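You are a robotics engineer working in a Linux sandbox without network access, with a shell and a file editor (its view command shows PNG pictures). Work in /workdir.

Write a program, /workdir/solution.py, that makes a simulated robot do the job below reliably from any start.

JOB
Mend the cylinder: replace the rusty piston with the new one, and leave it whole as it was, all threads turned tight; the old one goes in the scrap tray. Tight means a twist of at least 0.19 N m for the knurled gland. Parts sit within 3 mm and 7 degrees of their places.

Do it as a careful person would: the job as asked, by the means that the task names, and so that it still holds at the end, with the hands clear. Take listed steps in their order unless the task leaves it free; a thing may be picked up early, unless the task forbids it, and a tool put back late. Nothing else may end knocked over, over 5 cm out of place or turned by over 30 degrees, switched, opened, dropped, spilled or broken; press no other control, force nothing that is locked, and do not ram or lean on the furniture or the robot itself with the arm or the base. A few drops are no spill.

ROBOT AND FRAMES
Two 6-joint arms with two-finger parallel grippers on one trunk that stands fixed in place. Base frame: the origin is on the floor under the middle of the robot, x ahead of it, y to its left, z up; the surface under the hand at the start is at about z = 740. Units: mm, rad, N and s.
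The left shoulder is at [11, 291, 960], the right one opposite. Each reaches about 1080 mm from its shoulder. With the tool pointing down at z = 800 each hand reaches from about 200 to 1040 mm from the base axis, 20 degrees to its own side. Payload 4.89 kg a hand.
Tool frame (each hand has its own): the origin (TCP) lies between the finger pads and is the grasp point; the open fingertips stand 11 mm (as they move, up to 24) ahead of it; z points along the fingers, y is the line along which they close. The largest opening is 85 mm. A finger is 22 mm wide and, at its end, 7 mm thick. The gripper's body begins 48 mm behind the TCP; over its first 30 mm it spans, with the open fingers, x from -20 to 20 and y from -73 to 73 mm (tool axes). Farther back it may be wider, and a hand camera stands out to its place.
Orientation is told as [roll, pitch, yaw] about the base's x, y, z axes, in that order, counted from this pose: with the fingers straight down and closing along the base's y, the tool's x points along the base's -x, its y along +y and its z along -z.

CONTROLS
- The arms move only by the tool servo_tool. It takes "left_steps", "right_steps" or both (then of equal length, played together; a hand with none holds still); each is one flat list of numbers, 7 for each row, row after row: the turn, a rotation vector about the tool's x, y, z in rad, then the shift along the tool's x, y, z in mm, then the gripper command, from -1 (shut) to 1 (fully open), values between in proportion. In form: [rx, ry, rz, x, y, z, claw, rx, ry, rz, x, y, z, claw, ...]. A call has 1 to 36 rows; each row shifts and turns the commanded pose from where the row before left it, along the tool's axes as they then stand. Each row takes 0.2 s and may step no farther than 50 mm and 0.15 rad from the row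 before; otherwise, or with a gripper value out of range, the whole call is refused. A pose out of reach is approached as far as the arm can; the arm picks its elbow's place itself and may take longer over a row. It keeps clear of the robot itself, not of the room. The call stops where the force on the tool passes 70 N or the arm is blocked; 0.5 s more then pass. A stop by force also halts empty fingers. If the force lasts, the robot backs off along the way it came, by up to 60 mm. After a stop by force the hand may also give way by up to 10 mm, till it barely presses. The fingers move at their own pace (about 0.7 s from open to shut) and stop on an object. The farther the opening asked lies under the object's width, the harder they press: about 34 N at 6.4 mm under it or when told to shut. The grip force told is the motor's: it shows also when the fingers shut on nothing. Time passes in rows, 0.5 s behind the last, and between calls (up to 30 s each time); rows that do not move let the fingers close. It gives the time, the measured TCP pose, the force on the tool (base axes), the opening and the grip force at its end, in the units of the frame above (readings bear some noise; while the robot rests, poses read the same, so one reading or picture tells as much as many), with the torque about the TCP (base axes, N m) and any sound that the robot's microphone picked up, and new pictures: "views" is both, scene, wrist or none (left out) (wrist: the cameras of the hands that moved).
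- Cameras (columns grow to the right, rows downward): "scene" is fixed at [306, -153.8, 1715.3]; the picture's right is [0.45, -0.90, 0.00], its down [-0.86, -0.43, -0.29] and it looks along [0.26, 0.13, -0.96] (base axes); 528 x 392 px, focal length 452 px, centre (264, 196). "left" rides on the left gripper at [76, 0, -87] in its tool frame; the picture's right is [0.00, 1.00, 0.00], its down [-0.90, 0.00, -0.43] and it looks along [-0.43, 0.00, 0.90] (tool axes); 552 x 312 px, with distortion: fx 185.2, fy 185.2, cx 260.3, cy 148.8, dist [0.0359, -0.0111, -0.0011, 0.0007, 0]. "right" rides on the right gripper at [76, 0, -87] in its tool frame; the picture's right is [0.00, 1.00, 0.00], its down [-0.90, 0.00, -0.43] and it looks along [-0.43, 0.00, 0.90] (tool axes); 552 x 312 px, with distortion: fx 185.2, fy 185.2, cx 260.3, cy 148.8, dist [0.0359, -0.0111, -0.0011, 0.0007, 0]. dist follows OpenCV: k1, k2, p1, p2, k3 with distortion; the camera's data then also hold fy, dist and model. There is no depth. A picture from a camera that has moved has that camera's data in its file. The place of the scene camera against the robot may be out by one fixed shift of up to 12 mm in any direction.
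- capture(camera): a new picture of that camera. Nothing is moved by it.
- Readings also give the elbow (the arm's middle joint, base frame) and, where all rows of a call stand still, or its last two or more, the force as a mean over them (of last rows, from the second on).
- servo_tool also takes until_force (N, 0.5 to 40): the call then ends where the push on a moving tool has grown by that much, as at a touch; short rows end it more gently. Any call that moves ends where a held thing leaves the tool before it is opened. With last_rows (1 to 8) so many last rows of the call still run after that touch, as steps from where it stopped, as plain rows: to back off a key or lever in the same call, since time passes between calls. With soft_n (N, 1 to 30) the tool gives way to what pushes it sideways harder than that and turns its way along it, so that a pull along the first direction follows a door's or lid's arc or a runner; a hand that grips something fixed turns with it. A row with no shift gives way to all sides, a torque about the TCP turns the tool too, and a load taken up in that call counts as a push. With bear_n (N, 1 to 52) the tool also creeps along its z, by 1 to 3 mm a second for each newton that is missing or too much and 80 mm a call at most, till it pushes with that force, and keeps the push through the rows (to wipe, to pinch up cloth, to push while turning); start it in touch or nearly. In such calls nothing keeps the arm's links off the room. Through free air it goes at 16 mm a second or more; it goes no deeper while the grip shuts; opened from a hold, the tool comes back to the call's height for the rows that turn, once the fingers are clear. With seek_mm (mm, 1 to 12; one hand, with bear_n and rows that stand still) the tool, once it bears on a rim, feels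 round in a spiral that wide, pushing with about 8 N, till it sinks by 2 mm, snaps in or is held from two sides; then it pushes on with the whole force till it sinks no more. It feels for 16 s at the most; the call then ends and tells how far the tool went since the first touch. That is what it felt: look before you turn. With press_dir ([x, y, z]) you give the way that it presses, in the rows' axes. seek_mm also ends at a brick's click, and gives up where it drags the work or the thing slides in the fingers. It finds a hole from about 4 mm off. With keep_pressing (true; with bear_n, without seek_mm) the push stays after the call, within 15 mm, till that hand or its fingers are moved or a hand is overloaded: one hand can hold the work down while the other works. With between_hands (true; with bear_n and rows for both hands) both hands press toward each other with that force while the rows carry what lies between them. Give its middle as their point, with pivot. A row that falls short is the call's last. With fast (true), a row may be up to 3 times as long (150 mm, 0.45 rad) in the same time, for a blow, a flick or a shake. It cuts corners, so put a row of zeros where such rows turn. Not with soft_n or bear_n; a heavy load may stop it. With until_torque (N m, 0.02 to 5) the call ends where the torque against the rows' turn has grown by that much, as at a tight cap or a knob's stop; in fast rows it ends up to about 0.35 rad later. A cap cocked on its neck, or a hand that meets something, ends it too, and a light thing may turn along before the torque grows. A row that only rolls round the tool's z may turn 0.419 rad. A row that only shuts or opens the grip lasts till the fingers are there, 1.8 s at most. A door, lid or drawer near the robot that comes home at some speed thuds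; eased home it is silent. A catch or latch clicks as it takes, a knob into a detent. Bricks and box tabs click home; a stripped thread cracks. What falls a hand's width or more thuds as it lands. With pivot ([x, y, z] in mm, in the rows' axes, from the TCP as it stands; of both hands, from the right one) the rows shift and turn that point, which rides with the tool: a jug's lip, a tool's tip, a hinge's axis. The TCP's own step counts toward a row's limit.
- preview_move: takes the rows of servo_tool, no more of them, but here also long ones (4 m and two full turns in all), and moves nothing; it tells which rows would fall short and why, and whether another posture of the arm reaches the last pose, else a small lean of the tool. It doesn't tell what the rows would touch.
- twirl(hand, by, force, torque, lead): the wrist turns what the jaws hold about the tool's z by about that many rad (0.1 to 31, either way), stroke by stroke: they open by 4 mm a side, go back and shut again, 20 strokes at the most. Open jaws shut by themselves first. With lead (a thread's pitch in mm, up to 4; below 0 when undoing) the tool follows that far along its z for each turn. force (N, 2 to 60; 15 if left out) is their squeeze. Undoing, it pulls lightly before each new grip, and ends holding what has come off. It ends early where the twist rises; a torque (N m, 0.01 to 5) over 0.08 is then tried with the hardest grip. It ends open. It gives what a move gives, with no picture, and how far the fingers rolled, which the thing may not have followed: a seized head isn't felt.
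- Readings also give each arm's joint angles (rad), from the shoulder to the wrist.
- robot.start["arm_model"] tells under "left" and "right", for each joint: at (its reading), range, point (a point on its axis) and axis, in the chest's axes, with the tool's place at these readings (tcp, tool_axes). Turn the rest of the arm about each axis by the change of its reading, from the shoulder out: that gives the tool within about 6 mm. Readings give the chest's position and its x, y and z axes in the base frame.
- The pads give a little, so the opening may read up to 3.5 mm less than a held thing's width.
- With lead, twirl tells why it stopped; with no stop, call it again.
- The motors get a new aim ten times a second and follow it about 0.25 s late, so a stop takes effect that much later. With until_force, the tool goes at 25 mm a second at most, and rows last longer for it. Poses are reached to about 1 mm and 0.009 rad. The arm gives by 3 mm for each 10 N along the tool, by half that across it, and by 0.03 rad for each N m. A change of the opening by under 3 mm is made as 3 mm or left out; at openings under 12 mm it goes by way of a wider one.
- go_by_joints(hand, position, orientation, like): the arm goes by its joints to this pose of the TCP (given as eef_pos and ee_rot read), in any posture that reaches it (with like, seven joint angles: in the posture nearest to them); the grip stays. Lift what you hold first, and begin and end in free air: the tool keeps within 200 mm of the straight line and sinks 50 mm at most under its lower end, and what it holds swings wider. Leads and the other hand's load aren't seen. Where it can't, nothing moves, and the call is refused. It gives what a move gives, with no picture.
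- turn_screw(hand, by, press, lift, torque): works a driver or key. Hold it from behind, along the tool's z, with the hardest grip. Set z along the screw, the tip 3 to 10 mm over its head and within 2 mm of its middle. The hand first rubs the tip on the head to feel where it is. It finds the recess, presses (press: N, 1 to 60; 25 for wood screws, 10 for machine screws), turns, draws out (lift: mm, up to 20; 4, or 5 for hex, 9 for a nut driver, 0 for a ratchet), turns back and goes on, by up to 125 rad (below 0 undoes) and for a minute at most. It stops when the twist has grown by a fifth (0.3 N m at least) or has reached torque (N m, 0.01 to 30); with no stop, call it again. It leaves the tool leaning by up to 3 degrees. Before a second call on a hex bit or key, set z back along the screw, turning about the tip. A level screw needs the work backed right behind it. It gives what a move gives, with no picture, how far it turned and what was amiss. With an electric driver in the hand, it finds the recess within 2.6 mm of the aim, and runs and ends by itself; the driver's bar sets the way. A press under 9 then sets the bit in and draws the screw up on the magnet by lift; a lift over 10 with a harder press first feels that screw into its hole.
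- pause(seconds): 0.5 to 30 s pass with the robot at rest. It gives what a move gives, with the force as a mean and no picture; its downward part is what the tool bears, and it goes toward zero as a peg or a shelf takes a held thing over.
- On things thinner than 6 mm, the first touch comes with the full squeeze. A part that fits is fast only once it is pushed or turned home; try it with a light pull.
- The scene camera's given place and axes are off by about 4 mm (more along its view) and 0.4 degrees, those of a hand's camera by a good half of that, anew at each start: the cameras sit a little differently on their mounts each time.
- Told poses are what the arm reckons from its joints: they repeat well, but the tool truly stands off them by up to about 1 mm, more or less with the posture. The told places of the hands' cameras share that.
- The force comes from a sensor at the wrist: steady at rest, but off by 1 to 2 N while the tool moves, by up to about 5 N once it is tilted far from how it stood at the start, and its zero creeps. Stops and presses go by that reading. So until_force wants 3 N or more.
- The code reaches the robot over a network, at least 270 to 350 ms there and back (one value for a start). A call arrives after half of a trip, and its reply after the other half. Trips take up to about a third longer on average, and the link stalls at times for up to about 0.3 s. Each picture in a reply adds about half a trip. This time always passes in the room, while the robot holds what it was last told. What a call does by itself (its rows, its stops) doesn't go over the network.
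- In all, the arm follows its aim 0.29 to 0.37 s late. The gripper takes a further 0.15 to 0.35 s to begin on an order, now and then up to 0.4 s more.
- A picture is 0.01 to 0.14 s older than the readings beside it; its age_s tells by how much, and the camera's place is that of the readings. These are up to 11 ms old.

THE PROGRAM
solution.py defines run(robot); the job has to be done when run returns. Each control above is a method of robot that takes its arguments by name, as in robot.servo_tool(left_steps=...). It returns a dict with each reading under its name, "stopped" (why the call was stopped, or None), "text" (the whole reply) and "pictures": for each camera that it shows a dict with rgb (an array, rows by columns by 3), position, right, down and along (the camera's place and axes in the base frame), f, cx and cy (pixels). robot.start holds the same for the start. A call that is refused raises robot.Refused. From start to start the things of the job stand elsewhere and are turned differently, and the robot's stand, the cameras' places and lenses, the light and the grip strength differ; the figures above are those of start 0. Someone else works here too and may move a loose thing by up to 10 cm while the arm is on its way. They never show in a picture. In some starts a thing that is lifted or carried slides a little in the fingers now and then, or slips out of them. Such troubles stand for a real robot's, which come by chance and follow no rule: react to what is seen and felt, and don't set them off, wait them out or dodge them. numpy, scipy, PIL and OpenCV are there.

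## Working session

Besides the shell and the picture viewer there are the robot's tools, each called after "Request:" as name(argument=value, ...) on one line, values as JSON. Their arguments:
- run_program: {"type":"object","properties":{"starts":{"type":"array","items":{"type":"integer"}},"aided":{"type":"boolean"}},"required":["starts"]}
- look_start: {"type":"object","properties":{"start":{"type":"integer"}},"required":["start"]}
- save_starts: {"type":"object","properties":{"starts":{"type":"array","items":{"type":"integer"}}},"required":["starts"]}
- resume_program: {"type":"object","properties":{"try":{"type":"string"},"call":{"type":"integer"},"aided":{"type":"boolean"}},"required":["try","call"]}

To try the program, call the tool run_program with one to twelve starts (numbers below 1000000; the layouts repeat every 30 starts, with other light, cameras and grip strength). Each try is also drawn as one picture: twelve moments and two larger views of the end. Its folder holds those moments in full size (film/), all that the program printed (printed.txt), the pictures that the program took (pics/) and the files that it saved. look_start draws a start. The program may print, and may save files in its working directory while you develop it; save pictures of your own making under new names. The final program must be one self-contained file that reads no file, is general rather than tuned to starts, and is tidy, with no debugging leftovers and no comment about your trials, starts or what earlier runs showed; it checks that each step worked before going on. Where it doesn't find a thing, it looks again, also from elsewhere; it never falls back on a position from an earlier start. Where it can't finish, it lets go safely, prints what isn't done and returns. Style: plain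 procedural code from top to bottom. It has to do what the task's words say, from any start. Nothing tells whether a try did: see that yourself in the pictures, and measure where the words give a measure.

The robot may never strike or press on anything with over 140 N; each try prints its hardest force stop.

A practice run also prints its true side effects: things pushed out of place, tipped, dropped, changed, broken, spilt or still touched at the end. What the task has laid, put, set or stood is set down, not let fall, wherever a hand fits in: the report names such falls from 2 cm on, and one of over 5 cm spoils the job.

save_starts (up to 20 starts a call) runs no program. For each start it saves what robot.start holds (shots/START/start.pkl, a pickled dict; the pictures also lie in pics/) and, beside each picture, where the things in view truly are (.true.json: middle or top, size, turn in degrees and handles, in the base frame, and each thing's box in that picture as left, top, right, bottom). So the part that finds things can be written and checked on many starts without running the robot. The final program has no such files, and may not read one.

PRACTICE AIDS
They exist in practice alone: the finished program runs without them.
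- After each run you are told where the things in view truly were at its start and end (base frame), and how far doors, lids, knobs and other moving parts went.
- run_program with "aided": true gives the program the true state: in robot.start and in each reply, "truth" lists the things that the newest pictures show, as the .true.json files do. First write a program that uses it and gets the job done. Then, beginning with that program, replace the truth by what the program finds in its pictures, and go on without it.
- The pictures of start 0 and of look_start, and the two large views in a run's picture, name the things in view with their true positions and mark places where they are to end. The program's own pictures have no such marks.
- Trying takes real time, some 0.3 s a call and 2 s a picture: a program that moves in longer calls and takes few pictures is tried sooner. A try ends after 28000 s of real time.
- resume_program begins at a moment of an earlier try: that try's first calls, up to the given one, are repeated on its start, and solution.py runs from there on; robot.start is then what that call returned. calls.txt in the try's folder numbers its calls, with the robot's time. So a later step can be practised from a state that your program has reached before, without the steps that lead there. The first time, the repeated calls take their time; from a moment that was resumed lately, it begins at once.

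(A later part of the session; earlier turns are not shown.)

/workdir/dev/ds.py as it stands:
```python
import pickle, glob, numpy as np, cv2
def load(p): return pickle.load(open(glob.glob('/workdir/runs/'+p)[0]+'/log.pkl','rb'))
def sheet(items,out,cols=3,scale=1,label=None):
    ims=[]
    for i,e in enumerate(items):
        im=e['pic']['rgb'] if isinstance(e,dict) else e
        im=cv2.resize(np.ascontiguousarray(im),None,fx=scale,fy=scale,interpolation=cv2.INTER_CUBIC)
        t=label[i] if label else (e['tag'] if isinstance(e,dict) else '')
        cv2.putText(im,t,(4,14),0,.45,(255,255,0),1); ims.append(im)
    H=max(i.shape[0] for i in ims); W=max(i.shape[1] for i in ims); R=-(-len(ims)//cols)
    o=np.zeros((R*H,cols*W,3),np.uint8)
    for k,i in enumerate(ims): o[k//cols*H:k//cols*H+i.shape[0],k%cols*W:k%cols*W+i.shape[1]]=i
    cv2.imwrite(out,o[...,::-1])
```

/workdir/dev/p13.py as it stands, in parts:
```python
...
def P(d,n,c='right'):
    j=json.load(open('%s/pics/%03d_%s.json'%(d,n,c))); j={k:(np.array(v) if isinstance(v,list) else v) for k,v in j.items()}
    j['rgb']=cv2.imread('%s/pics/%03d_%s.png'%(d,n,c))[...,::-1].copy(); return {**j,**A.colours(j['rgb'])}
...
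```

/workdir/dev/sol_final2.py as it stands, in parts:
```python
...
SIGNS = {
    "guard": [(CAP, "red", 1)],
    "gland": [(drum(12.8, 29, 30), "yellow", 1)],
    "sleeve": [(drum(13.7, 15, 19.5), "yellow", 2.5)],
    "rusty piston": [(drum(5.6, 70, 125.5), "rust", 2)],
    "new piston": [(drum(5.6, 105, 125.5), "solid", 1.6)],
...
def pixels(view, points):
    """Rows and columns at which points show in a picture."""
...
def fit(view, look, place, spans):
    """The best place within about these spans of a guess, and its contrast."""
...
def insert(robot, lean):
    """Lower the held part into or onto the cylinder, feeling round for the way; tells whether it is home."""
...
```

Request:
run_program(starts=[158,130,131,132,133,134,135,136,137,138,139,140])

```text
start 158: the program ran to its end; ended at 724 s after 278 calls; force stops 0; side effects: none; picture: runs/032_start158/film.png
truly, at the start (base frame, mm): cylinder barrel middle [462.0, 100.0, 784.0], turned -131.0 degrees; new piston middle [553.0, -107.0, 803.0], turned -55.0 degrees; thread guard middle [462.0, 100.0, 881.0], turned -131.0 degrees; knurled gland middle [462.0, 100.0, 832.0], turned -131.0 degrees; rusty piston middle [462.0, 100.0, 825.0], turned -131.0 degrees; scrap tray top [636.0, 95.0, 744.0], turned 5.0 degrees; scrap tray middle [636.0, 95.0, 755.0], turned -175.0 degrees; leaflet middle [864.0, 8.0, 873.0], turned -92.0 degrees; thick lobed hub middle [531.0, -345.0, 756.0], turned -90.0 degrees; thin lobed hub middle [661.0, -344.0, 756.0], turned -55.0 degrees
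truly, at the end (base frame, mm): cylinder barrel middle [461.0, 96.0, 784.0], turned -133.0 degrees; new piston middle [461.0, 96.0, 825.0], turned -58.0 degrees; thread guard middle [461.0, 96.0, 881.0], turned -133.0 degrees; knurled gland middle [461.0, 96.0, 832.0], turned 4.0 degrees; rusty piston middle [636.0, 94.0, 807.0], turned -88.0 degrees; scrap tray top [636.0, 95.0, 744.0], turned 5.0 degrees; scrap tray middle [636.0, 95.0, 755.0], turned -175.0 degrees; brown box inner wall middle [375.0, 748.0, 741.0], turned to 0.0 degrees (shut 90.0, open 0.0)
truly, parts that move: brown box inner wall turns from 90 (shut) to 0 (open) degrees: 0 at the start, 0 to 0 on the way, 0 at the end
The gland is tightened with 0.37 N m.
The cylinder is mended and the rusty piston is in the scrap tray.

start 130: the program ran to its end; ended at 748 s after 298 calls; force stops 0; side effects: none; picture: runs/032_start130/film.png
truly, at the start (base frame, mm): cylinder barrel middle [596.0, -78.0, 784.0], turned -118.0 degrees; new piston middle [602.0, -189.0, 803.0], turned 148.0 degrees; thread guard middle [596.0, -78.0, 881.0], turned -118.0 degrees; knurled gland middle [596.0, -78.0, 832.0], turned -118.0 degrees; rusty piston middle [596.0, -78.0, 825.0], turned -118.0 degrees; scrap tray top [545.0, 79.0, 744.0], turned 105.0 degrees; scrap tray middle [545.0, 79.0, 755.0], turned -75.0 degrees; thick lobed hub middle [531.0, -545.0, 756.0], turned -90.0 degrees
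truly, at the end (base frame, mm): cylinder barrel middle [595.0, -80.0, 784.0], turned -117.0 degrees; new piston middle [596.0, -81.0, 825.0], turned 148.0 degrees; thread guard middle [595.0, -80.0, 881.0], turned -106.0 degrees; knurled gland middle [595.0, -80.0, 832.0], turned 29.0 degrees; rusty piston middle [545.0, 79.0, 807.0], turned -31.0 degrees; scrap tray top [545.0, 79.0, 744.0], turned 105.0 degrees; brown box inner wall middle [375.0, 548.0, 741.0], turned to 0.0 degrees (shut 90.0, open 0.0); brown box right front ear middle [481.0, 601.0, 741.0], turned to -0.0 degrees (shut 90.0, open 0.0); brown box wall top middle [375.0, 575.0, 741.0], turned to -0.0 degrees (shut 90.0, open 0.0); brown box front wall middle [375.0, 603.0, 741.0], turned to -0.0 degrees (shut 90.0, open 0.0); collar middle [564.0, 615.0, 748.0], turned -90.0 degrees; scrap tray middle [545.0, 79.0, 755.0], turned -75.0 degrees; brown box right side middle [481.0, 713.0, 741.0], turned to 0.0 degrees (shut 90.0, open 0.0); coupling spider middle [564.0, 695.0, 748.0], turned -90.0 degrees; brown box middle [375.0, 713.0, 741.0], turned 0.0 degrees
truly, parts that move: brown box inner wall turns from 90 (shut) to 0 (open) degrees: 0 at the start, 0 to 0 on the way, 0 at the end; brown box right front ear turns from 90 (shut) to 0 (open) degrees: -0 at the start, -0 to -0 on the way, -0 at the end; brown box wall top turns from 90 (shut) to 0 (open) degrees: -0 at the start, -0 to -0 on the way, -0 at the end; brown box front wall turns from 90 (shut) to 0 (open) degrees: -0 at the start, -0 to -0 on the way, -0 at the end; brown box right side turns from 90 (shut) to 0 (open) degrees: 0 at the start, 0 to 0 on the way, 0 at the end; brown box left front ear turns from 90 (shut)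 to 0 (open) degrees: -0 at the start, -0 to -0 on the way, -0 at the end
The gland slipped out of the fingers.
The gland slipped out of the fingers.
The gland is tightened with 0.33 N m.
The cylinder is mended and the rusty piston is in the scrap tray.

start 131: the program ran to its end; ended at 673 s after 281 calls; force stops 0; side effects: none; picture: runs/032_start131/film.png
truly, at the start (base frame, mm): cylinder barrel middle [463.0, -80.0, 784.0], turned -58.0 degrees; new piston middle [558.0, 28.0, 803.0], turned -104.0 degrees; thread guard middle [463.0, -80.0, 881.0], turned -58.0 degrees; knurled gland middle [463.0, -80.0, 832.0], turned -58.0 degrees; rusty piston middle [463.0, -80.0, 825.0], turned -58.0 degrees; scrap tray top [562.0, 238.0, 744.0], turned 89.0 degrees; scrap tray middle [562.0, 238.0, 755.0], turned -91.0 degrees; thin lobed hub middle [661.0, -394.0, 756.0], turned -55.0 degrees; thick lobed hub middle [531.0, -395.0, 756.0], turned -90.0 degrees; leaflet middle [824.0, 26.0, 873.0], turned -98.0 degrees; flex disc middle [695.0, -525.0, 746.0], turned -90.0 degrees
truly, at the end (base frame, mm): cylinder barrel middle [462.0, -80.0, 784.0], turned -59.0 degrees; new piston middle [462.0, -80.0, 825.0], turned -105.0 degrees; thread guard middle [462.0, -80.0, 881.0], turned -49.0 degrees; knurled gland middle [462.0, -80.0, 832.0], turned 74.0 degrees; rusty piston middle [561.0, 237.0, 807.0], turned -5.0 degrees; scrap tray top [562.0, 238.0, 744.0], turned 89.0 degrees; brown box inner wall middle [375.0, 698.0, 741.0], turned to 0.0 degrees (shut 90.0, open 0.0)
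truly, parts that move: brown box inner wall turns from 90 (shut) to 0 (open) degrees: 0 at the start, 0 to 0 on the way, 0 at the end; brown box wall top turns from 90 (shut) to 0 (open) degrees: -0 at the start, -0 to -0 on the way, -0 at the end; brown box right front ear turns from 90 (shut) to 0 (open) degrees: -0 at the start, -0 to -0 on the way, -0 at the end
The sleeve slipped out of the fingers.
The gland is tightened with 0.32 N m.
The cylinder is mended and the rusty piston is in the scrap tray.

start 132: the program ran to its end; ended at 705 s after 282 calls; force stops 0; side effects: none; picture: runs/032_start132/film.png
truly, at the start (base frame, mm): cylinder barrel middle [630.0, -9.0, 784.0], turned -123.0 degrees; new piston middle [485.0, -163.0, 803.0], turned -156.0 degrees; thread guard middle [630.0, -9.0, 881.0], turned -123.0 degrees; knurled gland middle [630.0, -9.0, 832.0], turned -123.0 degrees; rusty piston middle [630.0, -9.0, 825.0], turned -123.0 degrees; scrap tray top [539.0, 143.0, 744.0], turned 96.0 degrees; leaflet middle [844.0, 62.0, 873.0], turned -91.0 degrees; scrap tray middle [539.0, 143.0, 755.0], turned -84.0 degrees
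truly, at the end (base frame, mm): cylinder barrel middle [626.0, -10.0, 784.0], turned -123.0 degrees; new piston middle [627.0, -9.0, 825.0], turned -156.0 degrees; thread guard middle [627.0, -10.0, 881.0], turned -123.0 degrees; knurled gland middle [626.0, -10.0, 832.0], turned 5.0 degrees; rusty piston middle [540.0, 143.0, 807.0], turned -70.0 degrees; scrap tray top [539.0, 143.0, 744.0], turned 96.0 degrees; brown box inner wall middle [375.0, 648.0, 741.0], turned to 0.0 degrees (shut 90.0, open 0.0); brown box wall top middle [375.0, 675.0, 741.0], turned to -0.0 degrees (shut 90.0, open 0.0); brown box right front ear middle [481.0, 701.0, 741.0], turned to -0.0 degrees (shut 90.0, open 0.0); brown box front wall middle [375.0, 703.0, 741.0], turned to -0.0 degrees (shut 90.0, open 0.0); scrap tray middle [539.0, 143.0, 755.0], turned -84.0 degrees; collar middle [564.0, 715.0, 748.0], turned -90.0 degrees
truly, parts that move: brown box right front ear turns from 90 (shut) to 0 (open) degrees: -0 at the start, -0 to -0 on the way, -0 at the end; brown box inner wall turns from 90 (shut) to 0 (open) degrees: 0 at the start, 0 to 0 on the way, 0 at the end; brown box wall top turns from 90 (shut) to 0 (open) degrees: -0 at the start, -0 to -0 on the way, -0 at the end; brown box front wall turns from 90 (shut) to 0 (open) degrees: -0 at the start, -0 to -0 on the way, -0 at the end
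The gland slipped out of the fingers.
The gland is tightened with 0.31 N m.
The cylinder is mended and the rusty piston is in the scrap tray.

start 133: the program ran to its end; ended at 675 s after 267 calls; force stops 0; side effects: none; picture: runs/032_start133/film.png
truly, at the start (base frame, mm): cylinder barrel middle [553.0, 57.0, 784.0], turned -120.0 degrees; new piston middle [636.0, -166.0, 803.0], turned -62.0 degrees; thread guard middle [553.0, 57.0, 881.0], turned -120.0 degrees; knurled gland middle [553.0, 57.0, 832.0], turned -120.0 degrees; rusty piston middle [553.0, 57.0, 825.0], turned -120.0 degrees; scrap tray top [701.0, 143.0, 744.0], turned 175.0 degrees; scrap tray middle [701.0, 143.0, 755.0], turned -5.0 degrees
truly, at the end (base frame, mm): cylinder barrel middle [551.0, 57.0, 784.0], turned -120.0 degrees; new piston middle [551.0, 57.0, 825.0], turned -64.0 degrees; thread guard middle [551.0, 57.0, 881.0], turned -119.0 degrees; knurled gland middle [551.0, 57.0, 832.0], turned 29.0 degrees; rusty piston middle [702.0, 142.0, 807.0], turned -78.0 degrees; scrap tray top [701.0, 143.0, 744.0], turned 175.0 degrees; brown box inner wall middle [475.0, 698.0, 741.0], turned to 0.0 degrees (shut 90.0, open 0.0); brown box wall top middle [475.0, 725.0, 741.0], turned to -0.0 degrees (shut 90.0, open 0.0); brown box front wall middle [475.0, 753.0, 741.0], turned to -0.0 degrees (shut 90.0, open 0.0)
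truly, parts that move: brown box inner wall turns from 90 (shut) to 0 (open) degrees: 0 at the start, 0 to 0 on the way, 0 at the end; brown box wall top turns from 90 (shut) to 0 (open) degrees: -0 at the start, -0 to -0 on the way, -0 at the end; brown box front wall turns from 90 (shut) to 0 (open) degrees: -0 at the start, -0 to -0 on the way, -0 at the end
The gland is tightened with 0.35 N m.
The cylinder is mended and the rusty piston is in the scrap tray.

start 134: the program ran to its end; ended at 671 s after 267 calls; force stops 0; side effects: none; picture: runs/032_start134/film.png
truly, at the start (base frame, mm): cylinder barrel middle [695.0, -225.0, 784.0], turned -112.0 degrees; new piston middle [540.0, -213.0, 803.0], turned 2.0 degrees; thread guard middle [695.0, -225.0, 881.0], turned -112.0 degrees; knurled gland middle [695.0, -225.0, 832.0], turned -112.0 degrees; rusty piston middle [695.0, -225.0, 825.0], turned -112.0 degrees; scrap tray top [595.0, -58.0, 744.0], turned 84.0 degrees; thick lobed hub middle [631.0, -545.0, 756.0], turned -90.0 degrees; thin lobed hub middle [761.0, -544.0, 756.0], turned -55.0 degrees; scrap tray middle [595.0, -58.0, 755.0], turned -96.0 degrees
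truly, at the end (base frame, mm): cylinder barrel middle [695.0, -224.0, 784.0], turned -111.0 degrees; new piston middle [696.0, -224.0, 825.0], turned 1.0 degrees; thread guard middle [696.0, -224.0, 881.0], turned -112.0 degrees; knurled gland middle [695.0, -224.0, 832.0], turned 38.0 degrees; rusty piston middle [596.0, -58.0, 807.0], turned -39.0 degrees; scrap tray top [595.0, -58.0, 744.0], turned 84.0 degrees; brown box inner wall middle [475.0, 548.0, 741.0], turned to 0.0 degrees (shut 90.0, open 0.0); brown box wall top middle [475.0, 575.0, 741.0], turned to -0.0 degrees (shut 90.0, open 0.0); brown box front wall middle [475.0, 603.0, 741.0], turned to -0.0 degrees (shut 90.0, open 0.0); brown box left front ear middle [369.0, 601.0, 741.0], turned to -0.0 degrees (shut 90.0, open 0.0); scrap tray middle [595.0, -58.0, 755.0], turned -96.0 degrees; brown box right front ear middle [580.0, 601.0, 741.0], turned to -0.0 degrees (shut 90.0, open 0.0); brown box middle [475.0, 713.0, 741.0], turned 0.0 degrees; brown box left side middle [369.0, 713.0, 741.0], turned to 0.0 degrees (shut 90.0, open 0.0); collar middle [664.0, 615.0, 748.0], turned -90.0 degrees; brown box right side middle [580.0, 714.0, 741.0], turned to 0.0 degrees (shut 90.0, open 0.0)
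truly, parts that move: brown box inner wall turns from 90 (shut) to 0 (open) degrees: 0 at the start, 0 to 0 on the way, 0 at the end; brown box wall top turns from 90 (shut) to 0 (open) degrees: -0 at the start, -0 to -0 on the way, -0 at the end; brown box front wall turns from 90 (shut) to 0 (open) degrees: -0 at the start, -0 to -0 on the way, -0 at the end; brown box left front ear turns from 90 (shut) to 0 (open) degrees: -0 at the start, -0 to -0 on the way, -0 at the end; brown box right front ear turns from 90 (shut) to 0 (open) degrees: -0 at the start, -0 to -0 on the way, -0 at the end; brown box left side turns from 90 (shut) to 0 (open) degrees: 0 at the start, 0 to 0 on the way, 0 at the end; brown box right side turns from 90 (shut) to 0 (open) degrees: 0 at the start, 0 to 0 on the way, 0 at the end
The gland is tightened with 0.37 N m.
The cylinder is mended and the rusty piston is in the scrap tray.

start 135: the program ran to its end; ended at 915 s after 352 calls; force stops 0; side effects: none; picture: runs/032_start135/film.png
truly, at the start (base frame, mm): cylinder barrel middle [658.0, -19.0, 784.0], turned -71.0 degrees; new piston middle [672.0, 90.0, 803.0], turned -154.0 degrees; thread guard middle [658.0, -19.0, 881.0], turned -71.0 degrees; knurled gland middle [658.0, -19.0, 832.0], turned -71.0 degrees; rusty piston middle [658.0, -19.0, 825.0], turned -71.0 degrees; scrap tray top [658.0, 235.0, 744.0], turned 117.0 degrees; scrap tray middle [658.0, 235.0, 755.0], turned -63.0 degrees
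truly, at the end (base frame, mm): cylinder barrel middle [657.0, -25.0, 784.0], turned -71.0 degrees; new piston middle [657.0, -25.0, 825.0], turned -155.0 degrees; thread guard middle [658.0, -25.0, 881.0], turned 157.0 degrees; knurled gland middle [657.0, -25.0, 832.0], turned 115.0 degrees; rusty piston middle [659.0, 235.0, 807.0], turned 17.0 degrees; scrap tray top [658.0, 235.0, 744.0], turned 117.0 degrees; brown box inner wall middle [425.0, 698.0, 741.0], turned to 0.0 degrees (shut 90.0, open 0.0); brown box wall top middle [425.0, 725.0, 741.0], turned to -0.0 degrees (shut 90.0, open 0.0); brown box front wall middle [425.0, 753.0, 741.0], turned to -0.0 degrees (shut 90.0, open 0.0)
truly, parts that move: brown box inner wall turns from 90 (shut) to 0 (open) degrees: 0 at the start, 0 to 0 on the way, 0 at the end; brown box wall top turns from 90 (shut) to 0 (open) degrees: -0 at the start, -0 to -0 on the way, -0 at the end; brown box front wall turns from 90 (shut) to 0 (open) degrees: -0 at the start, -0 to -0 on the way, -0 at the end
The gland is tightened with 0.33 N m.
The guard slipped out of the fingers.
The cylinder is mended and the rusty piston is in the scrap tray.

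start 136: the program ran to its end; ended at 732 s after 281 calls; force stops 0; side effects: none; picture: runs/032_start136/film.png
truly, at the start (base frame, mm): cylinder barrel middle [603.0, -113.0, 784.0], turned -100.0 degrees; new piston middle [477.0, -13.0, 803.0], turned 156.0 degrees; thread guard middle [603.0, -113.0, 881.0], turned -100.0 degrees; knurled gland middle [603.0, -113.0, 832.0], turned -100.0 degrees; rusty piston middle [603.0, -113.0, 825.0], turned -100.0 degrees; scrap tray top [490.0, 130.0, 744.0], turned 67.0 degrees; thin lobed hub middle [660.0, -445.0, 756.0], turned -55.0 degrees; flex disc middle [695.0, -575.0, 746.0], turned -90.0 degrees; thick lobed hub middle [531.0, -445.0, 756.0], turned -90.0 degrees; scrap tray middle [490.0, 130.0, 755.0], turned -113.0 degrees; leaflet middle [879.0, -630.0, 873.0], turned -90.0 degrees; leaflet middle [834.0, 75.0, 873.0], turned -83.0 degrees; flange screw middle [686.0, -707.0, 763.0], turned -90.0 degrees; flange screw middle [638.0, -707.0, 763.0], turned -90.0 degrees; flange screw middle [686.0, -755.0, 763.0], turned -90.0 degrees; flange screw middle [638.0, -755.0, 763.0], turned -90.0 degrees
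truly, at the end (base frame, mm): cylinder barrel middle [600.0, -115.0, 784.0], turned -101.0 degrees; new piston middle [600.0, -116.0, 825.0], turned 145.0 degrees; thread guard middle [600.0, -116.0, 881.0], turned -104.0 degrees; knurled gland middle [600.0, -115.0, 832.0], turned 34.0 degrees; rusty piston middle [491.0, 130.0, 807.0], turned -49.0 degrees; scrap tray top [490.0, 130.0, 744.0], turned 67.0 degrees; brown box inner wall middle [375.0, 648.0, 741.0], turned to 0.0 degrees (shut 90.0, open 0.0); brown box wall top middle [375.0, 675.0, 741.0], turned to -0.0 degrees (shut 90.0, open 0.0); scrap tray middle [490.0, 130.0, 755.0], turned -113.0 degrees; brown box right front ear middle [481.0, 701.0, 741.0], turned to -0.0 degrees (shut 90.0, open 0.0); brown box front wall middle [375.0, 703.0, 741.0], turned to -0.0 degrees (shut 90.0, open 0.0); collar middle [564.0, 715.0, 748.0], turned -90.0 degrees
truly, parts that move: brown box inner wall turns from 90 (shut) to 0 (open) degrees: 0 at the start, 0 to 0 on the way, 0 at the end; brown box wall top turns from 90 (shut) to 0 (open) degrees: -0 at the start, -0 to -0 on the way, -0 at the end; brown box right front ear turns from 90 (shut) to 0 (open) degrees: -0 at the start, -0 to -0 on the way, -0 at the end; brown box front wall turns from 90 (shut) to 0 (open) degrees: -0 at the start, -0 to -0 on the way, -0 at the end
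The new piston slipped out of the fingers.
The gland is tightened with 0.35 N m.
The cylinder is mended and the rusty piston is in the scrap tray.

start 137: the program ran to its end; ended at 696 s after 265 calls; force stops 0; side effects: none; picture: runs/032_start137/film.png
truly, at the start (base frame, mm): cylinder barrel middle [451.0, 17.0, 784.0], turned -72.0 degrees; new piston middle [570.0, -48.0, 803.0], turned -115.0 degrees; thread guard middle [451.0, 17.0, 881.0], turned -72.0 degrees; knurled gland middle [451.0, 17.0, 832.0], turned -72.0 degrees; rusty piston middle [451.0, 17.0, 825.0], turned -72.0 degrees; scrap tray top [590.0, 168.0, 744.0], turned 79.0 degrees; thick lobed hub middle [531.0, -395.0, 756.0], turned -90.0 degrees; scrap tray middle [590.0, 168.0, 755.0], turned -101.0 degrees; thin lobed hub middle [660.0, -395.0, 756.0], turned -55.0 degrees; leaflet middle [848.0, 67.0, 873.0], turned -90.0 degrees
truly, at the end (base frame, mm): cylinder barrel middle [449.0, 17.0, 784.0], turned -71.0 degrees; new piston middle [449.0, 17.0, 825.0], turned -116.0 degrees; thread guard middle [450.0, 18.0, 881.0], turned -86.0 degrees; knurled gland middle [449.0, 17.0, 832.0], turned 80.0 degrees; rusty piston middle [592.0, 168.0, 807.0], turned 17.0 degrees; scrap tray top [590.0, 168.0, 744.0], turned 79.0 degrees; brown box inner wall middle [375.0, 698.0, 741.0], turned to 0.0 degrees (shut 90.0, open 0.0); brown box wall top middle [375.0, 725.0, 741.0], turned to -0.0 degrees (shut 90.0, open 0.0); brown box right front ear middle [481.0, 751.0, 741.0], turned to -0.0 degrees (shut 90.0, open 0.0)
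truly, parts that move: brown box inner wall turns from 90 (shut) to 0 (open) degrees: 0 at the start, 0 to 0 on the way, 0 at the end; brown box wall top turns from 90 (shut) to 0 (open) degrees: -0 at the start, -0 to -0 on the way, -0 at the end; brown box right front ear turns from 90 (shut) to 0 (open) degrees: -0 at the start, -0 to -0 on the way, -0 at the end
The gland is tightened with 0.34 N m.
The cylinder is mended and the rusty piston is in the scrap tray.

start 138: the program ran to its end; ended at 736 s after 296 calls; force stops 0; side effects: none; picture: runs/032_start138/film.png
truly, at the start (base frame, mm): cylinder barrel middle [588.0, -115.0, 784.0], turned -94.0 degrees; new piston middle [568.0, -325.0, 803.0], turned -172.0 degrees; thread guard middle [588.0, -115.0, 881.0], turned -94.0 degrees; knurled gland middle [588.0, -115.0, 832.0], turned -94.0 degrees; rusty piston middle [588.0, -115.0, 825.0], turned -94.0 degrees; scrap tray top [635.0, 55.0, 744.0], turned 65.0 degrees; thick lobed hub middle [581.0, -545.0, 756.0], turned -90.0 degrees; scrap tray middle [635.0, 55.0, 755.0], turned -115.0 degrees; thin lobed hub middle [711.0, -544.0, 756.0], turned -55.0 degrees; flex disc middle [745.0, -675.0, 746.0], turned -90.0 degrees
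truly, at the end (base frame, mm): cylinder barrel middle [587.0, -116.0, 784.0], turned -89.0 degrees; new piston middle [588.0, -116.0, 825.0], turned -172.0 degrees; thread guard middle [588.0, -116.0, 881.0], turned -105.0 degrees; knurled gland middle [587.0, -116.0, 832.0], turned 56.0 degrees; rusty piston middle [637.0, 55.0, 807.0], turned -27.0 degrees; scrap tray top [635.0, 55.0, 744.0], turned 65.0 degrees; brown box inner wall middle [425.0, 548.0, 741.0], turned to 0.0 degrees (shut 90.0, open 0.0); brown box wall top middle [425.0, 575.0, 741.0], turned to -0.0 degrees (shut 90.0, open 0.0); brown box front wall middle [425.0, 603.0, 741.0], turned to -0.0 degrees (shut 90.0, open 0.0); brown box right front ear middle [530.0, 601.0, 741.0], turned to -0.0 degrees (shut 90.0, open 0.0); brown box left front ear middle [319.0, 601.0, 741.0], turned to -0.0 degrees (shut 90.0, open 0.0); collar middle [614.0, 615.0, 748.0], turned -90.0 degrees; scrap tray middle [635.0, 55.0, 755.0], turned -115.0 degrees; brown box middle [425.0, 713.0, 741.0], turned 0.0 degrees; brown box right side middle [530.0, 714.0, 741.0], turned to 0.0 degrees (shut 90.0, open 0.0); coupling spider middle [614.0, 695.0, 748.0], turned -90.0 degrees
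truly, parts that move: brown box inner wall turns from 90 (shut) to 0 (open) degrees: 0 at the start, 0 to 0 on the way, 0 at the end; brown box wall top turns from 90 (shut) to 0 (open) degrees: -0 at the start, -0 to -0 on the way, -0 at the end; brown box front wall turns from 90 (shut) to 0 (open) degrees: -0 at the start, -0 to -0 on the way, -0 at the end; brown box right front ear turns from 90 (shut) to 0 (open) degrees: -0 at the start, -0 to -0 on the way, -0 at the end; brown box right side turns from 90 (shut) to 0 (open) degrees: 0 at the start, 0 to 0 on the way, 0 at the end; brown box left front ear turns from 90 (shut) to 0 (open) degrees: -0 at the start, -0 to -0 on the way, -0 at the end
The gland is tightened with 0.34 N m.
The rusty piston slipped out of the fingers.
The cylinder is mended and the rusty piston is in the scrap tray.

start 139: the program ran to its end; ended at 673 s after 267 calls; force stops 0; side effects: none; picture: runs/032_start139/film.png
truly, at the start (base frame, mm): cylinder barrel middle [659.0, -34.0, 784.0], turned -154.0 degrees; new piston middle [548.0, -137.0, 803.0], turned 70.0 degrees; thread guard middle [659.0, -34.0, 881.0], turned -154.0 degrees; knurled gland middle [659.0, -34.0, 832.0], turned -154.0 degrees; rusty piston middle [659.0, -34.0, 825.0], turned -154.0 degrees; scrap tray top [569.0, 149.0, 744.0], turned 94.0 degrees; scrap tray middle [569.0, 149.0, 755.0], turned -86.0 degrees; thick lobed hub middle [531.0, -445.0, 756.0], turned -90.0 degrees; thin lobed hub middle [660.0, -445.0, 756.0], turned -55.0 degrees; leaflet middle [850.0, -7.0, 873.0], turned -91.0 degrees
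truly, at the end (base frame, mm): cylinder barrel middle [659.0, -36.0, 784.0], turned -154.0 degrees; new piston middle [659.0, -36.0, 825.0], turned 69.0 degrees; thread guard middle [659.0, -36.0, 881.0], turned -139.0 degrees; knurled gland middle [659.0, -36.0, 832.0], turned 3.0 degrees; rusty piston middle [570.0, 149.0, 807.0], turned -62.0 degrees; scrap tray top [569.0, 149.0, 744.0], turned 94.0 degrees; brown box inner wall middle [375.0, 648.0, 741.0], turned to 0.0 degrees (shut 90.0, open 0.0); brown box wall top middle [375.0, 675.0, 741.0], turned to -0.0 degrees (shut 90.0, open 0.0); brown box right front ear middle [481.0, 701.0, 741.0], turned to -0.0 degrees (shut 90.0, open 0.0); brown box front wall middle [375.0, 703.0, 741.0], turned to -0.0 degrees (shut 90.0, open 0.0); collar middle [564.0, 715.0, 748.0], turned -90.0 degrees; scrap tray middle [569.0, 149.0, 755.0], turned -86.0 degrees
truly, parts that move: brown box inner wall turns from 90 (shut) to 0 (open) degrees: 0 at the start, 0 to 0 on the way, 0 at the end; brown box wall top turns from 90 (shut) to 0 (open) degrees: -0 at the start, -0 to -0 on the way, -0 at the end; brown box right front ear turns from 90 (shut) to 0 (open) degrees: -0 at the start, -0 to -0 on the way, -0 at the end; brown box front wall turns from 90 (shut) to 0 (open) degrees: -0 at the start, -0 to -0 on the way, -0 at the end
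The gland is tightened with 0.35 N m.
The cylinder is mended and the rusty piston is in the scrap tray.

start 140: the program ran to its end; ended at 659 s after 265 calls; force stops 0; side effects: none; picture: runs/032_start140/film.png
truly, at the start (base frame, mm): cylinder barrel middle [574.0, 104.0, 784.0], turned -90.0 degrees; new piston middle [535.0, -20.0, 803.0], turned -90.0 degrees; thread guard middle [574.0, 104.0, 881.0], turned -90.0 degrees; knurled gland middle [574.0, 104.0, 832.0], turned -90.0 degrees; rusty piston middle [574.0, 104.0, 825.0], turned -90.0 degrees; scrap tray top [680.0, -58.0, 744.0], turned -86.0 degrees; thick lobed hub middle [581.0, -395.0, 756.0], turned -90.0 degrees; scrap tray middle [680.0, -58.0, 755.0], turned 94.0 degrees; thin lobed hub middle [710.0, -395.0, 756.0], turned -55.0 degrees; leaflet middle [890.0, -27.0, 873.0], turned -88.0 degrees
truly, at the end (base frame, mm): cylinder barrel middle [574.0, 102.0, 784.0], turned -91.0 degrees; new piston middle [575.0, 102.0, 825.0], turned -91.0 degrees; thread guard middle [574.0, 102.0, 881.0], turned -90.0 degrees; knurled gland middle [574.0, 102.0, 832.0], turned 42.0 degrees; rusty piston middle [681.0, -59.0, 807.0], turned -60.0 degrees; scrap tray top [680.0, -58.0, 744.0], turned -86.0 degrees; brown box inner wall middle [425.0, 698.0, 741.0], turned to 0.0 degrees (shut 90.0, open 0.0); brown box wall top middle [425.0, 725.0, 741.0], turned to -0.0 degrees (shut 90.0, open 0.0); scrap tray middle [680.0, -58.0, 755.0], turned 94.0 degrees; brown box front wall middle [425.0, 753.0, 741.0], turned to -0.0 degrees (shut 90.0, open 0.0)
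truly, parts that move: brown box inner wall turns from 90 (shut) to 0 (open) degrees: 0 at the start, 0 to 0 on the way, 0 at the end; brown box wall top turns from 90 (shut) to 0 (open) degrees: -0 at the start, -0 to -0 on the way, -0 at the end; brown box front wall turns from 90 (shut) to 0 (open) degrees: -0 at the start, -0 to -0 on the way, -0 at the end
The gland is tightened with 0.35 N m.
The cylinder is mended and the rusty piston is in the scrap tray.
```

View /workdir/runs/032_start131/film.png

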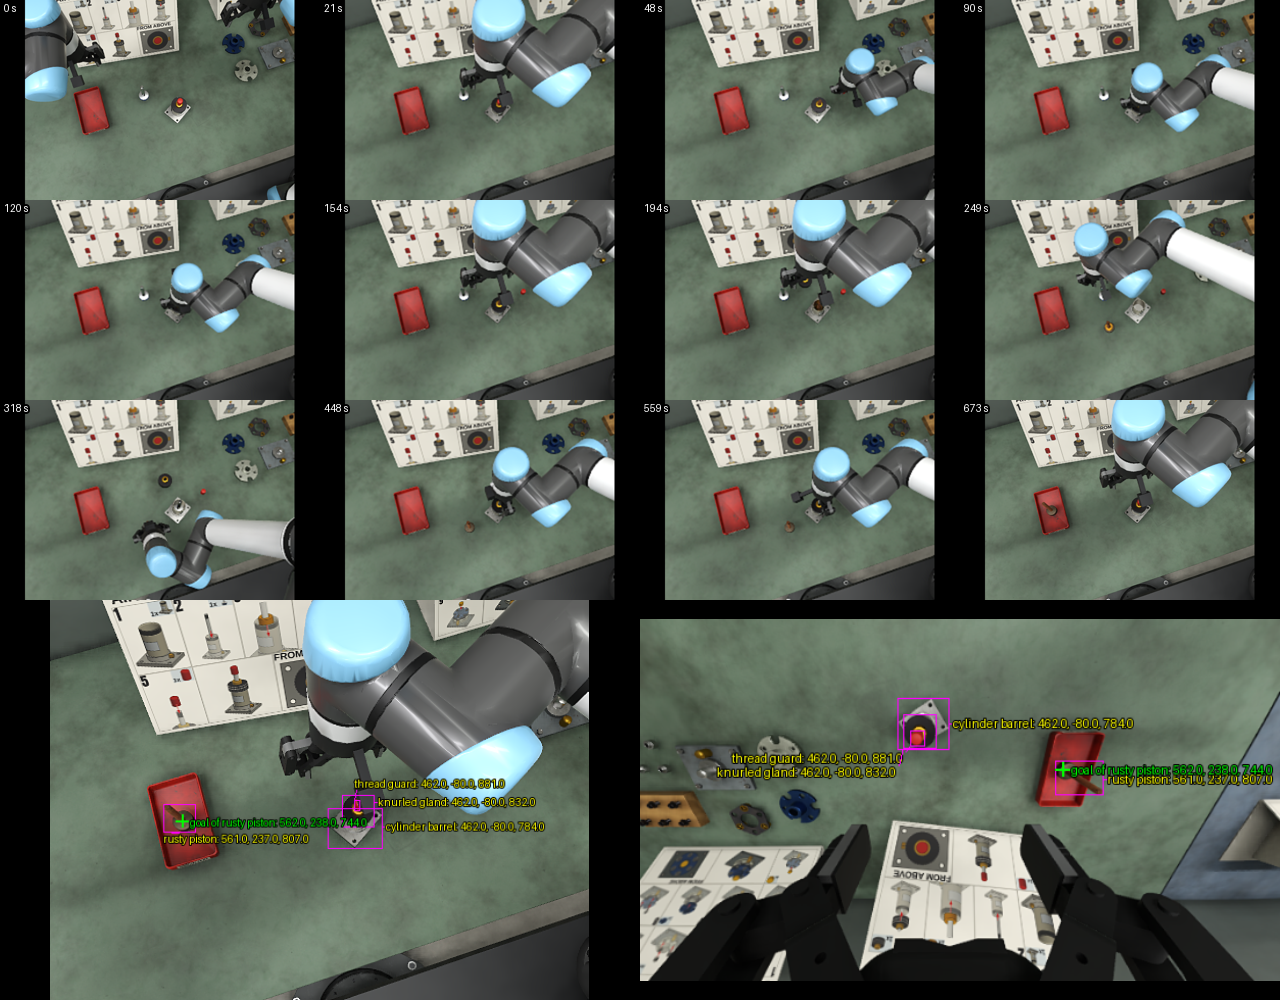

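```bash
cd /workdir; ls runs/032_start131 runs/032_start131/pics | head -80; cat runs/032_start131/calls.txt | sed -n 95,190p | cut -c1-200
```

```text
runs/032_start131:
calls.txt
film
film.png
pics
printed.txt
solution.py

runs/032_start131/pics:
000_left.json
000_left.png
000_right.json
000_right.png
000_scene.json
000_scene.png
005_right.json
005_right.png
008_right.json
008_right.png
010_right.json
010_right.png
013_right.json
013_right.png
016_right.json
016_right.png
019_right.json
019_right.png
034_right.json
034_right.png
037_right.json
037_right.png
088_right.json
088_right.png
090_right.json
090_right.png
092_right.json
092_right.png
107_right.json
107_right.png
109_right.json
109_right.png
111_right.json
111_right.png
124_right.json
124_right.png
127_right.json
127_right.png
129_right.json
129_right.png
131_right.json
131_right.png
138_right.json
138_right.png
149_right.json
149_right.png
151_right.json
151_right.png
153_right.json
153_right.png
155_right.json
155_right.png
158_right.json
158_right.png
160_right.json
160_right.png
169_right.json
169_right.png
171_right.json
171_right.png
174_right.json
174_right.png
176_right.json
176_right.png
183_right.json
183_right.png
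195_right.json
195_right.png
197_right.json
197_right.png
199_right.json
95 231.6 s servo_tool
96 231.8 s capture
97 235.1 s servo_tool
98 235.3 s capture
99 241.5 s servo_tool
100 241.8 s capture
101 245.0 s servo_tool
102 245.3 s capture
103 249.4 s servo_tool
104 254.3 s servo_tool
105 255.7 s servo_tool
106 258.6 s servo_tool
107 260.4 s servo_tool
108 260.7 s capture
109 262.0 s servo_tool
110 264.6 s servo_tool
111 268.0 s servo_tool
112 270.6 s servo_tool
113 273.5 s servo_tool
114 275.2 s servo_tool
115 277.2 s servo_tool
116 280.7 s servo_tool
117 281.0 s capture
118 284.2 s servo_tool
119 284.5 s capture
120 290.7 s servo_tool
121 291.0 s capture
122 294.3 s servo_tool
123 294.6 s capture
124 300.8 s servo_tool
125 301.1 s capture
126 304.3 s servo_tool
127 304.6 s capture
128 309.5 s servo_tool
129 316.2 s servo_tool
130 317.9 s servo_tool
131 320.3 s servo_tool
132 322.0 s servo_tool
133 323.2 s servo_tool
134 327.5 s servo_tool
135 327.8 s capture
136 331.0 s servo_tool
137 331.3 s capture
138 337.4 s servo_tool
139 337.7 s capture
140 340.9 s servo_tool
141 341.2 s capture
142 346.2 s servo_tool
143 352.8 s servo_tool
144 355.1 s servo_tool
145 358.1 s servo_tool
146 360.0 s servo_tool
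147 360.3 s capture
148 361.5 s servo_tool
149 362.6 s servo_tool
150 366.2 s servo_tool
151 368.4 s servo_tool
152 372.1 s servo_tool
153 373.4 s servo_tool
154 375.4 s servo_tool
155 377.5 s servo_tool
156 378.6 s servo_tool
157 382.8 s servo_tool
158 383.1 s capture
159 386.3 s servo_tool
160 386.6 s capture
161 392.8 s servo_tool
162 393.1 s capture
163 396.3 s servo_tool
164 396.6 s capture
165 402.8 s servo_tool
166 403.0 s capture
167 406.2 s servo_tool
168 406.5 s capture
169 410.4 s servo_tool
170 418.0 s servo_tool
171 420.2 s servo_tool
172 423.5 s servo_tool
173 425.3 s servo_tool
174 425.6 s capture
175 426.9 s servo_tool
176 428.7 s servo_tool
177 432.1 s servo_tool
178 434.3 s servo_tool
179 437.0 s servo_tool
180 438.7 s servo_tool
181 440.8 s servo_tool
182 444.2 s servo_tool
183 444.5 s capture
184 447.7 s servo_tool
185 448.1 s capture
186 454.2 s servo_tool
187 454.5 s capture
188 457.8 s servo_tool
189 458.1 s capture
190 461.9 s servo_tool
```

```bash
cd /workdir && cat dev/p13.py | head -30; cat runs/032_start131/pics/183_right.json | head -40; cat runs/032_start131/printed.txt
```

```text
import sys,json; sys.path.insert(0,'dev')
from ds import *; import a_vision as A
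np.set_printoptions(suppress=True,precision=2,linewidth=170)
def P(d,n,c='right'):
    j=json.load(open('%s/pics/%03d_%s.json'%(d,n,c))); j={k:(np.array(v) if isinstance(v,list) else v) for k,v in j.items()}
    j['rgb']=cv2.imread('%s/pics/%03d_%s.png'%(d,n,c))[...,::-1].copy(); return {**j,**A.colours(j['rgb'])}
if __name__=='__main__':
    d='runs/031_start128'
    A.riding.update({"guard":("barrel",130),"gland":A.SCREWED,"rusty piston":("barrel",22),"sleeve":("rusty piston",20)})
    A.where.update({'barrel':A.resting([462,99],np.radians(-131)),'new piston':A.resting([553,-107]),'tray':A.resting([636,94],np.radians(5))})
    ps=[P(d,0,'left'),P(d,0),P(d,8)]
    for p in ps[:2]: A.map_leaflets(p)
    A.map_aliens(ps)
    i=A.distances(np.array([529,-765.])).argmin()
    print('alien at cap',A.alien[i],[A.shade(p,p['solid'],A.at_height(740))[A.distances(np.array([529,-765.]))<16].round(1).max() for p in ps])
    A.riding.clear(); A.riding.update({'new piston':('barrel',22),'sleeve':('new piston',20)}); del A.where['new piston']
    A.where.update({'guard':A.resting([431,-35]),'rusty piston':A.resting([517,-10])})
    for n in (193,195,198,201,203,205,207):
        v=P(d,n); o=''
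        for r in A.RESTS['gland']:
            p,s=A.search(v,'gland',r,(A.paper==0) if n<200 else A.distances(np.array([525,-755.]))<30)
            o+=' | %.2f %s %s'%(s,p[:2].round(),[round(float(A.contrast(v,[(e,c,1)],p[None])[0]),2) for e,c,_ in r.look] if s else '')
        print(n,o)
    im=np.zeros(A.GRID.shape[1:]+(3,),np.uint8); im[...]=(40,110,60)
    im[A.alien.reshape(im.shape[:2])]=(150,150,150); im[(A.paper>0).reshape(im.shape[:2])]=(255,255,255); im[(529-220)//5,(800-765)//5]=(255,0,0)
    sheet([cv2.resize(im[::-1,::-1].copy(),None,fx=2,fy=2,interpolation=0),ps[1]['rgb'],ps[2]['rgb'],ps[0]['rgb']],'v_m.png',2)
{"position": [345.9, -80.7, 978.7], "right": [0.0049, 1.0, -0.0019], "down": [0.5696, -0.0011, 0.822], "along": [0.822, -0.0051, -0.5695], "f": 185.2, "cx": 260.3, "cy": 148.8, "fy": 185.2, "dist": [0.0359, -0.0111, -0.0011, 0.0007, 0], "model": "radial", "age_s": 0.043}The sleeve slipped out of the fingers.
The gland is tightened with 0.32 N m.
The cylinder is mended and the rusty piston is in the scrap tray.
```

```bash
cd /workdir && cat > dev/p16.py <<'E'
import sys,json,glob,os; sys.path.insert(0,'dev')
from p13 import *
B={158:(461,96,636,94),130:(595,-80,545,79),131:(462,-80,561,237),132:(626,-10,540,143),133:(551,57,702,142),134:(695,-224,596,-58),135:(657,-25,659,235),136:(600,-115,491,130),137:(449,17,592,168),138:(587,-116,637,55),139:(659,-36,570,149),140:(574,102,681,-59)}
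def crop(v,p,h=42):
    r,c=A.pixels(v,np.array([p],float))[:,0]
    im=cv2.getRectSubPix(v['rgb'],(2*h,2*h),(float(c),float(r)))
    return cv2.resize(im,(168,168),interpolation=cv2.INTER_CUBIC)
rows=[]
for s,(x,y,tx,ty) in B.items():
    d='runs/032_start%d'%s
    ns=sorted(int(os.path.basename(f)[:3]) for f in glob.glob(d+'/pics/*_right.png'))
    vs=[(n,P(d,n)) for n in ns]
    close=[(n,v) for n,v in vs if np.hypot(v['position'][0]-x,v['position'][1]-y)<90 and v['position'][2]<1060]
    # last close view of the cylinder without the gland on it
    op=[(n,v) for n,v in close if A.fit(v,A.SIGNS['gland'],np.array([x,y,740+78,0,0.]),[2*A.X,2*A.Y])[1]<0.25]
    n,v=op[-1]
    a=crop(v,(x,y,815),30); cv2.putText(a,'%d #%d'%(s,n),(2,14),0,0.5,(255,255,255),1)
    b=crop(vs[-2][1],(tx,ty,790),30)
    rows.append(np.vstack([a,b]))
im=np.vstack([np.hstack(rows[:6]),np.hstack(rows[6:])])
cv2.imwrite('v_sleeve.png',im[...,::-1])
E
python dev/p16.py
```

```text
(no output)
```

View /workdir/v_sleeve.png

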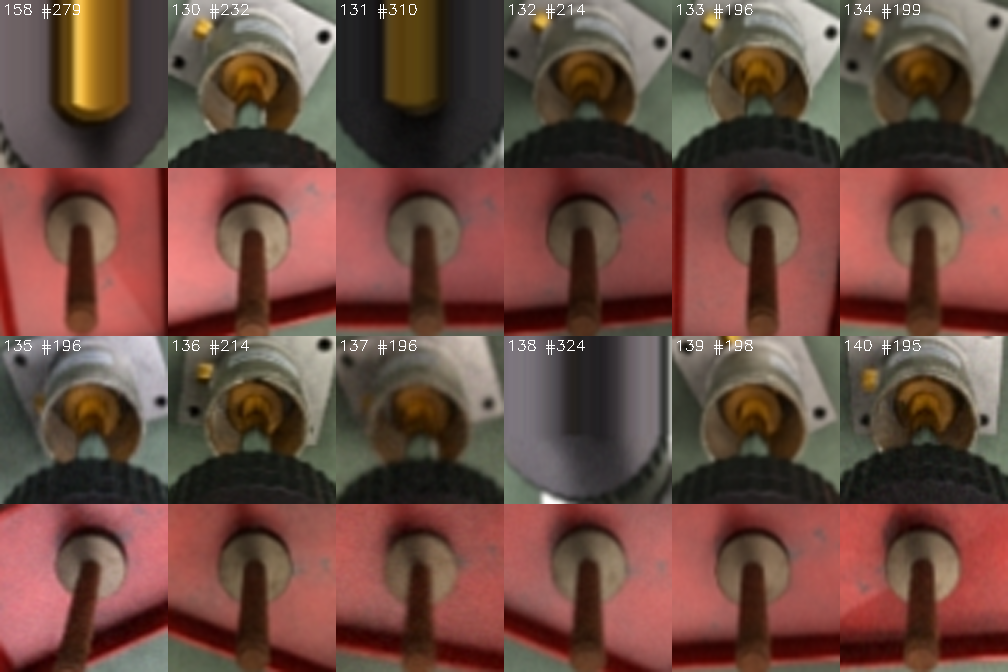

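```bash
cd /workdir && sed -i "s/and v\['position'\]\[2\]<1060\]/and v['position'][2]<1060 and 40<A.pixels(v,np.array([[x,y,815.]]))[0,0]<270]/; s/^for s,(x,y,tx,ty) in B.items():/for s,(x,y,tx,ty) in [(k,B[k]) for k in (158,131,138)]:/; s/^im=np.vstack.*/im=np.hstack(rows)/" dev/p16.py && python dev/p16.py
```

```text
(no output)
```

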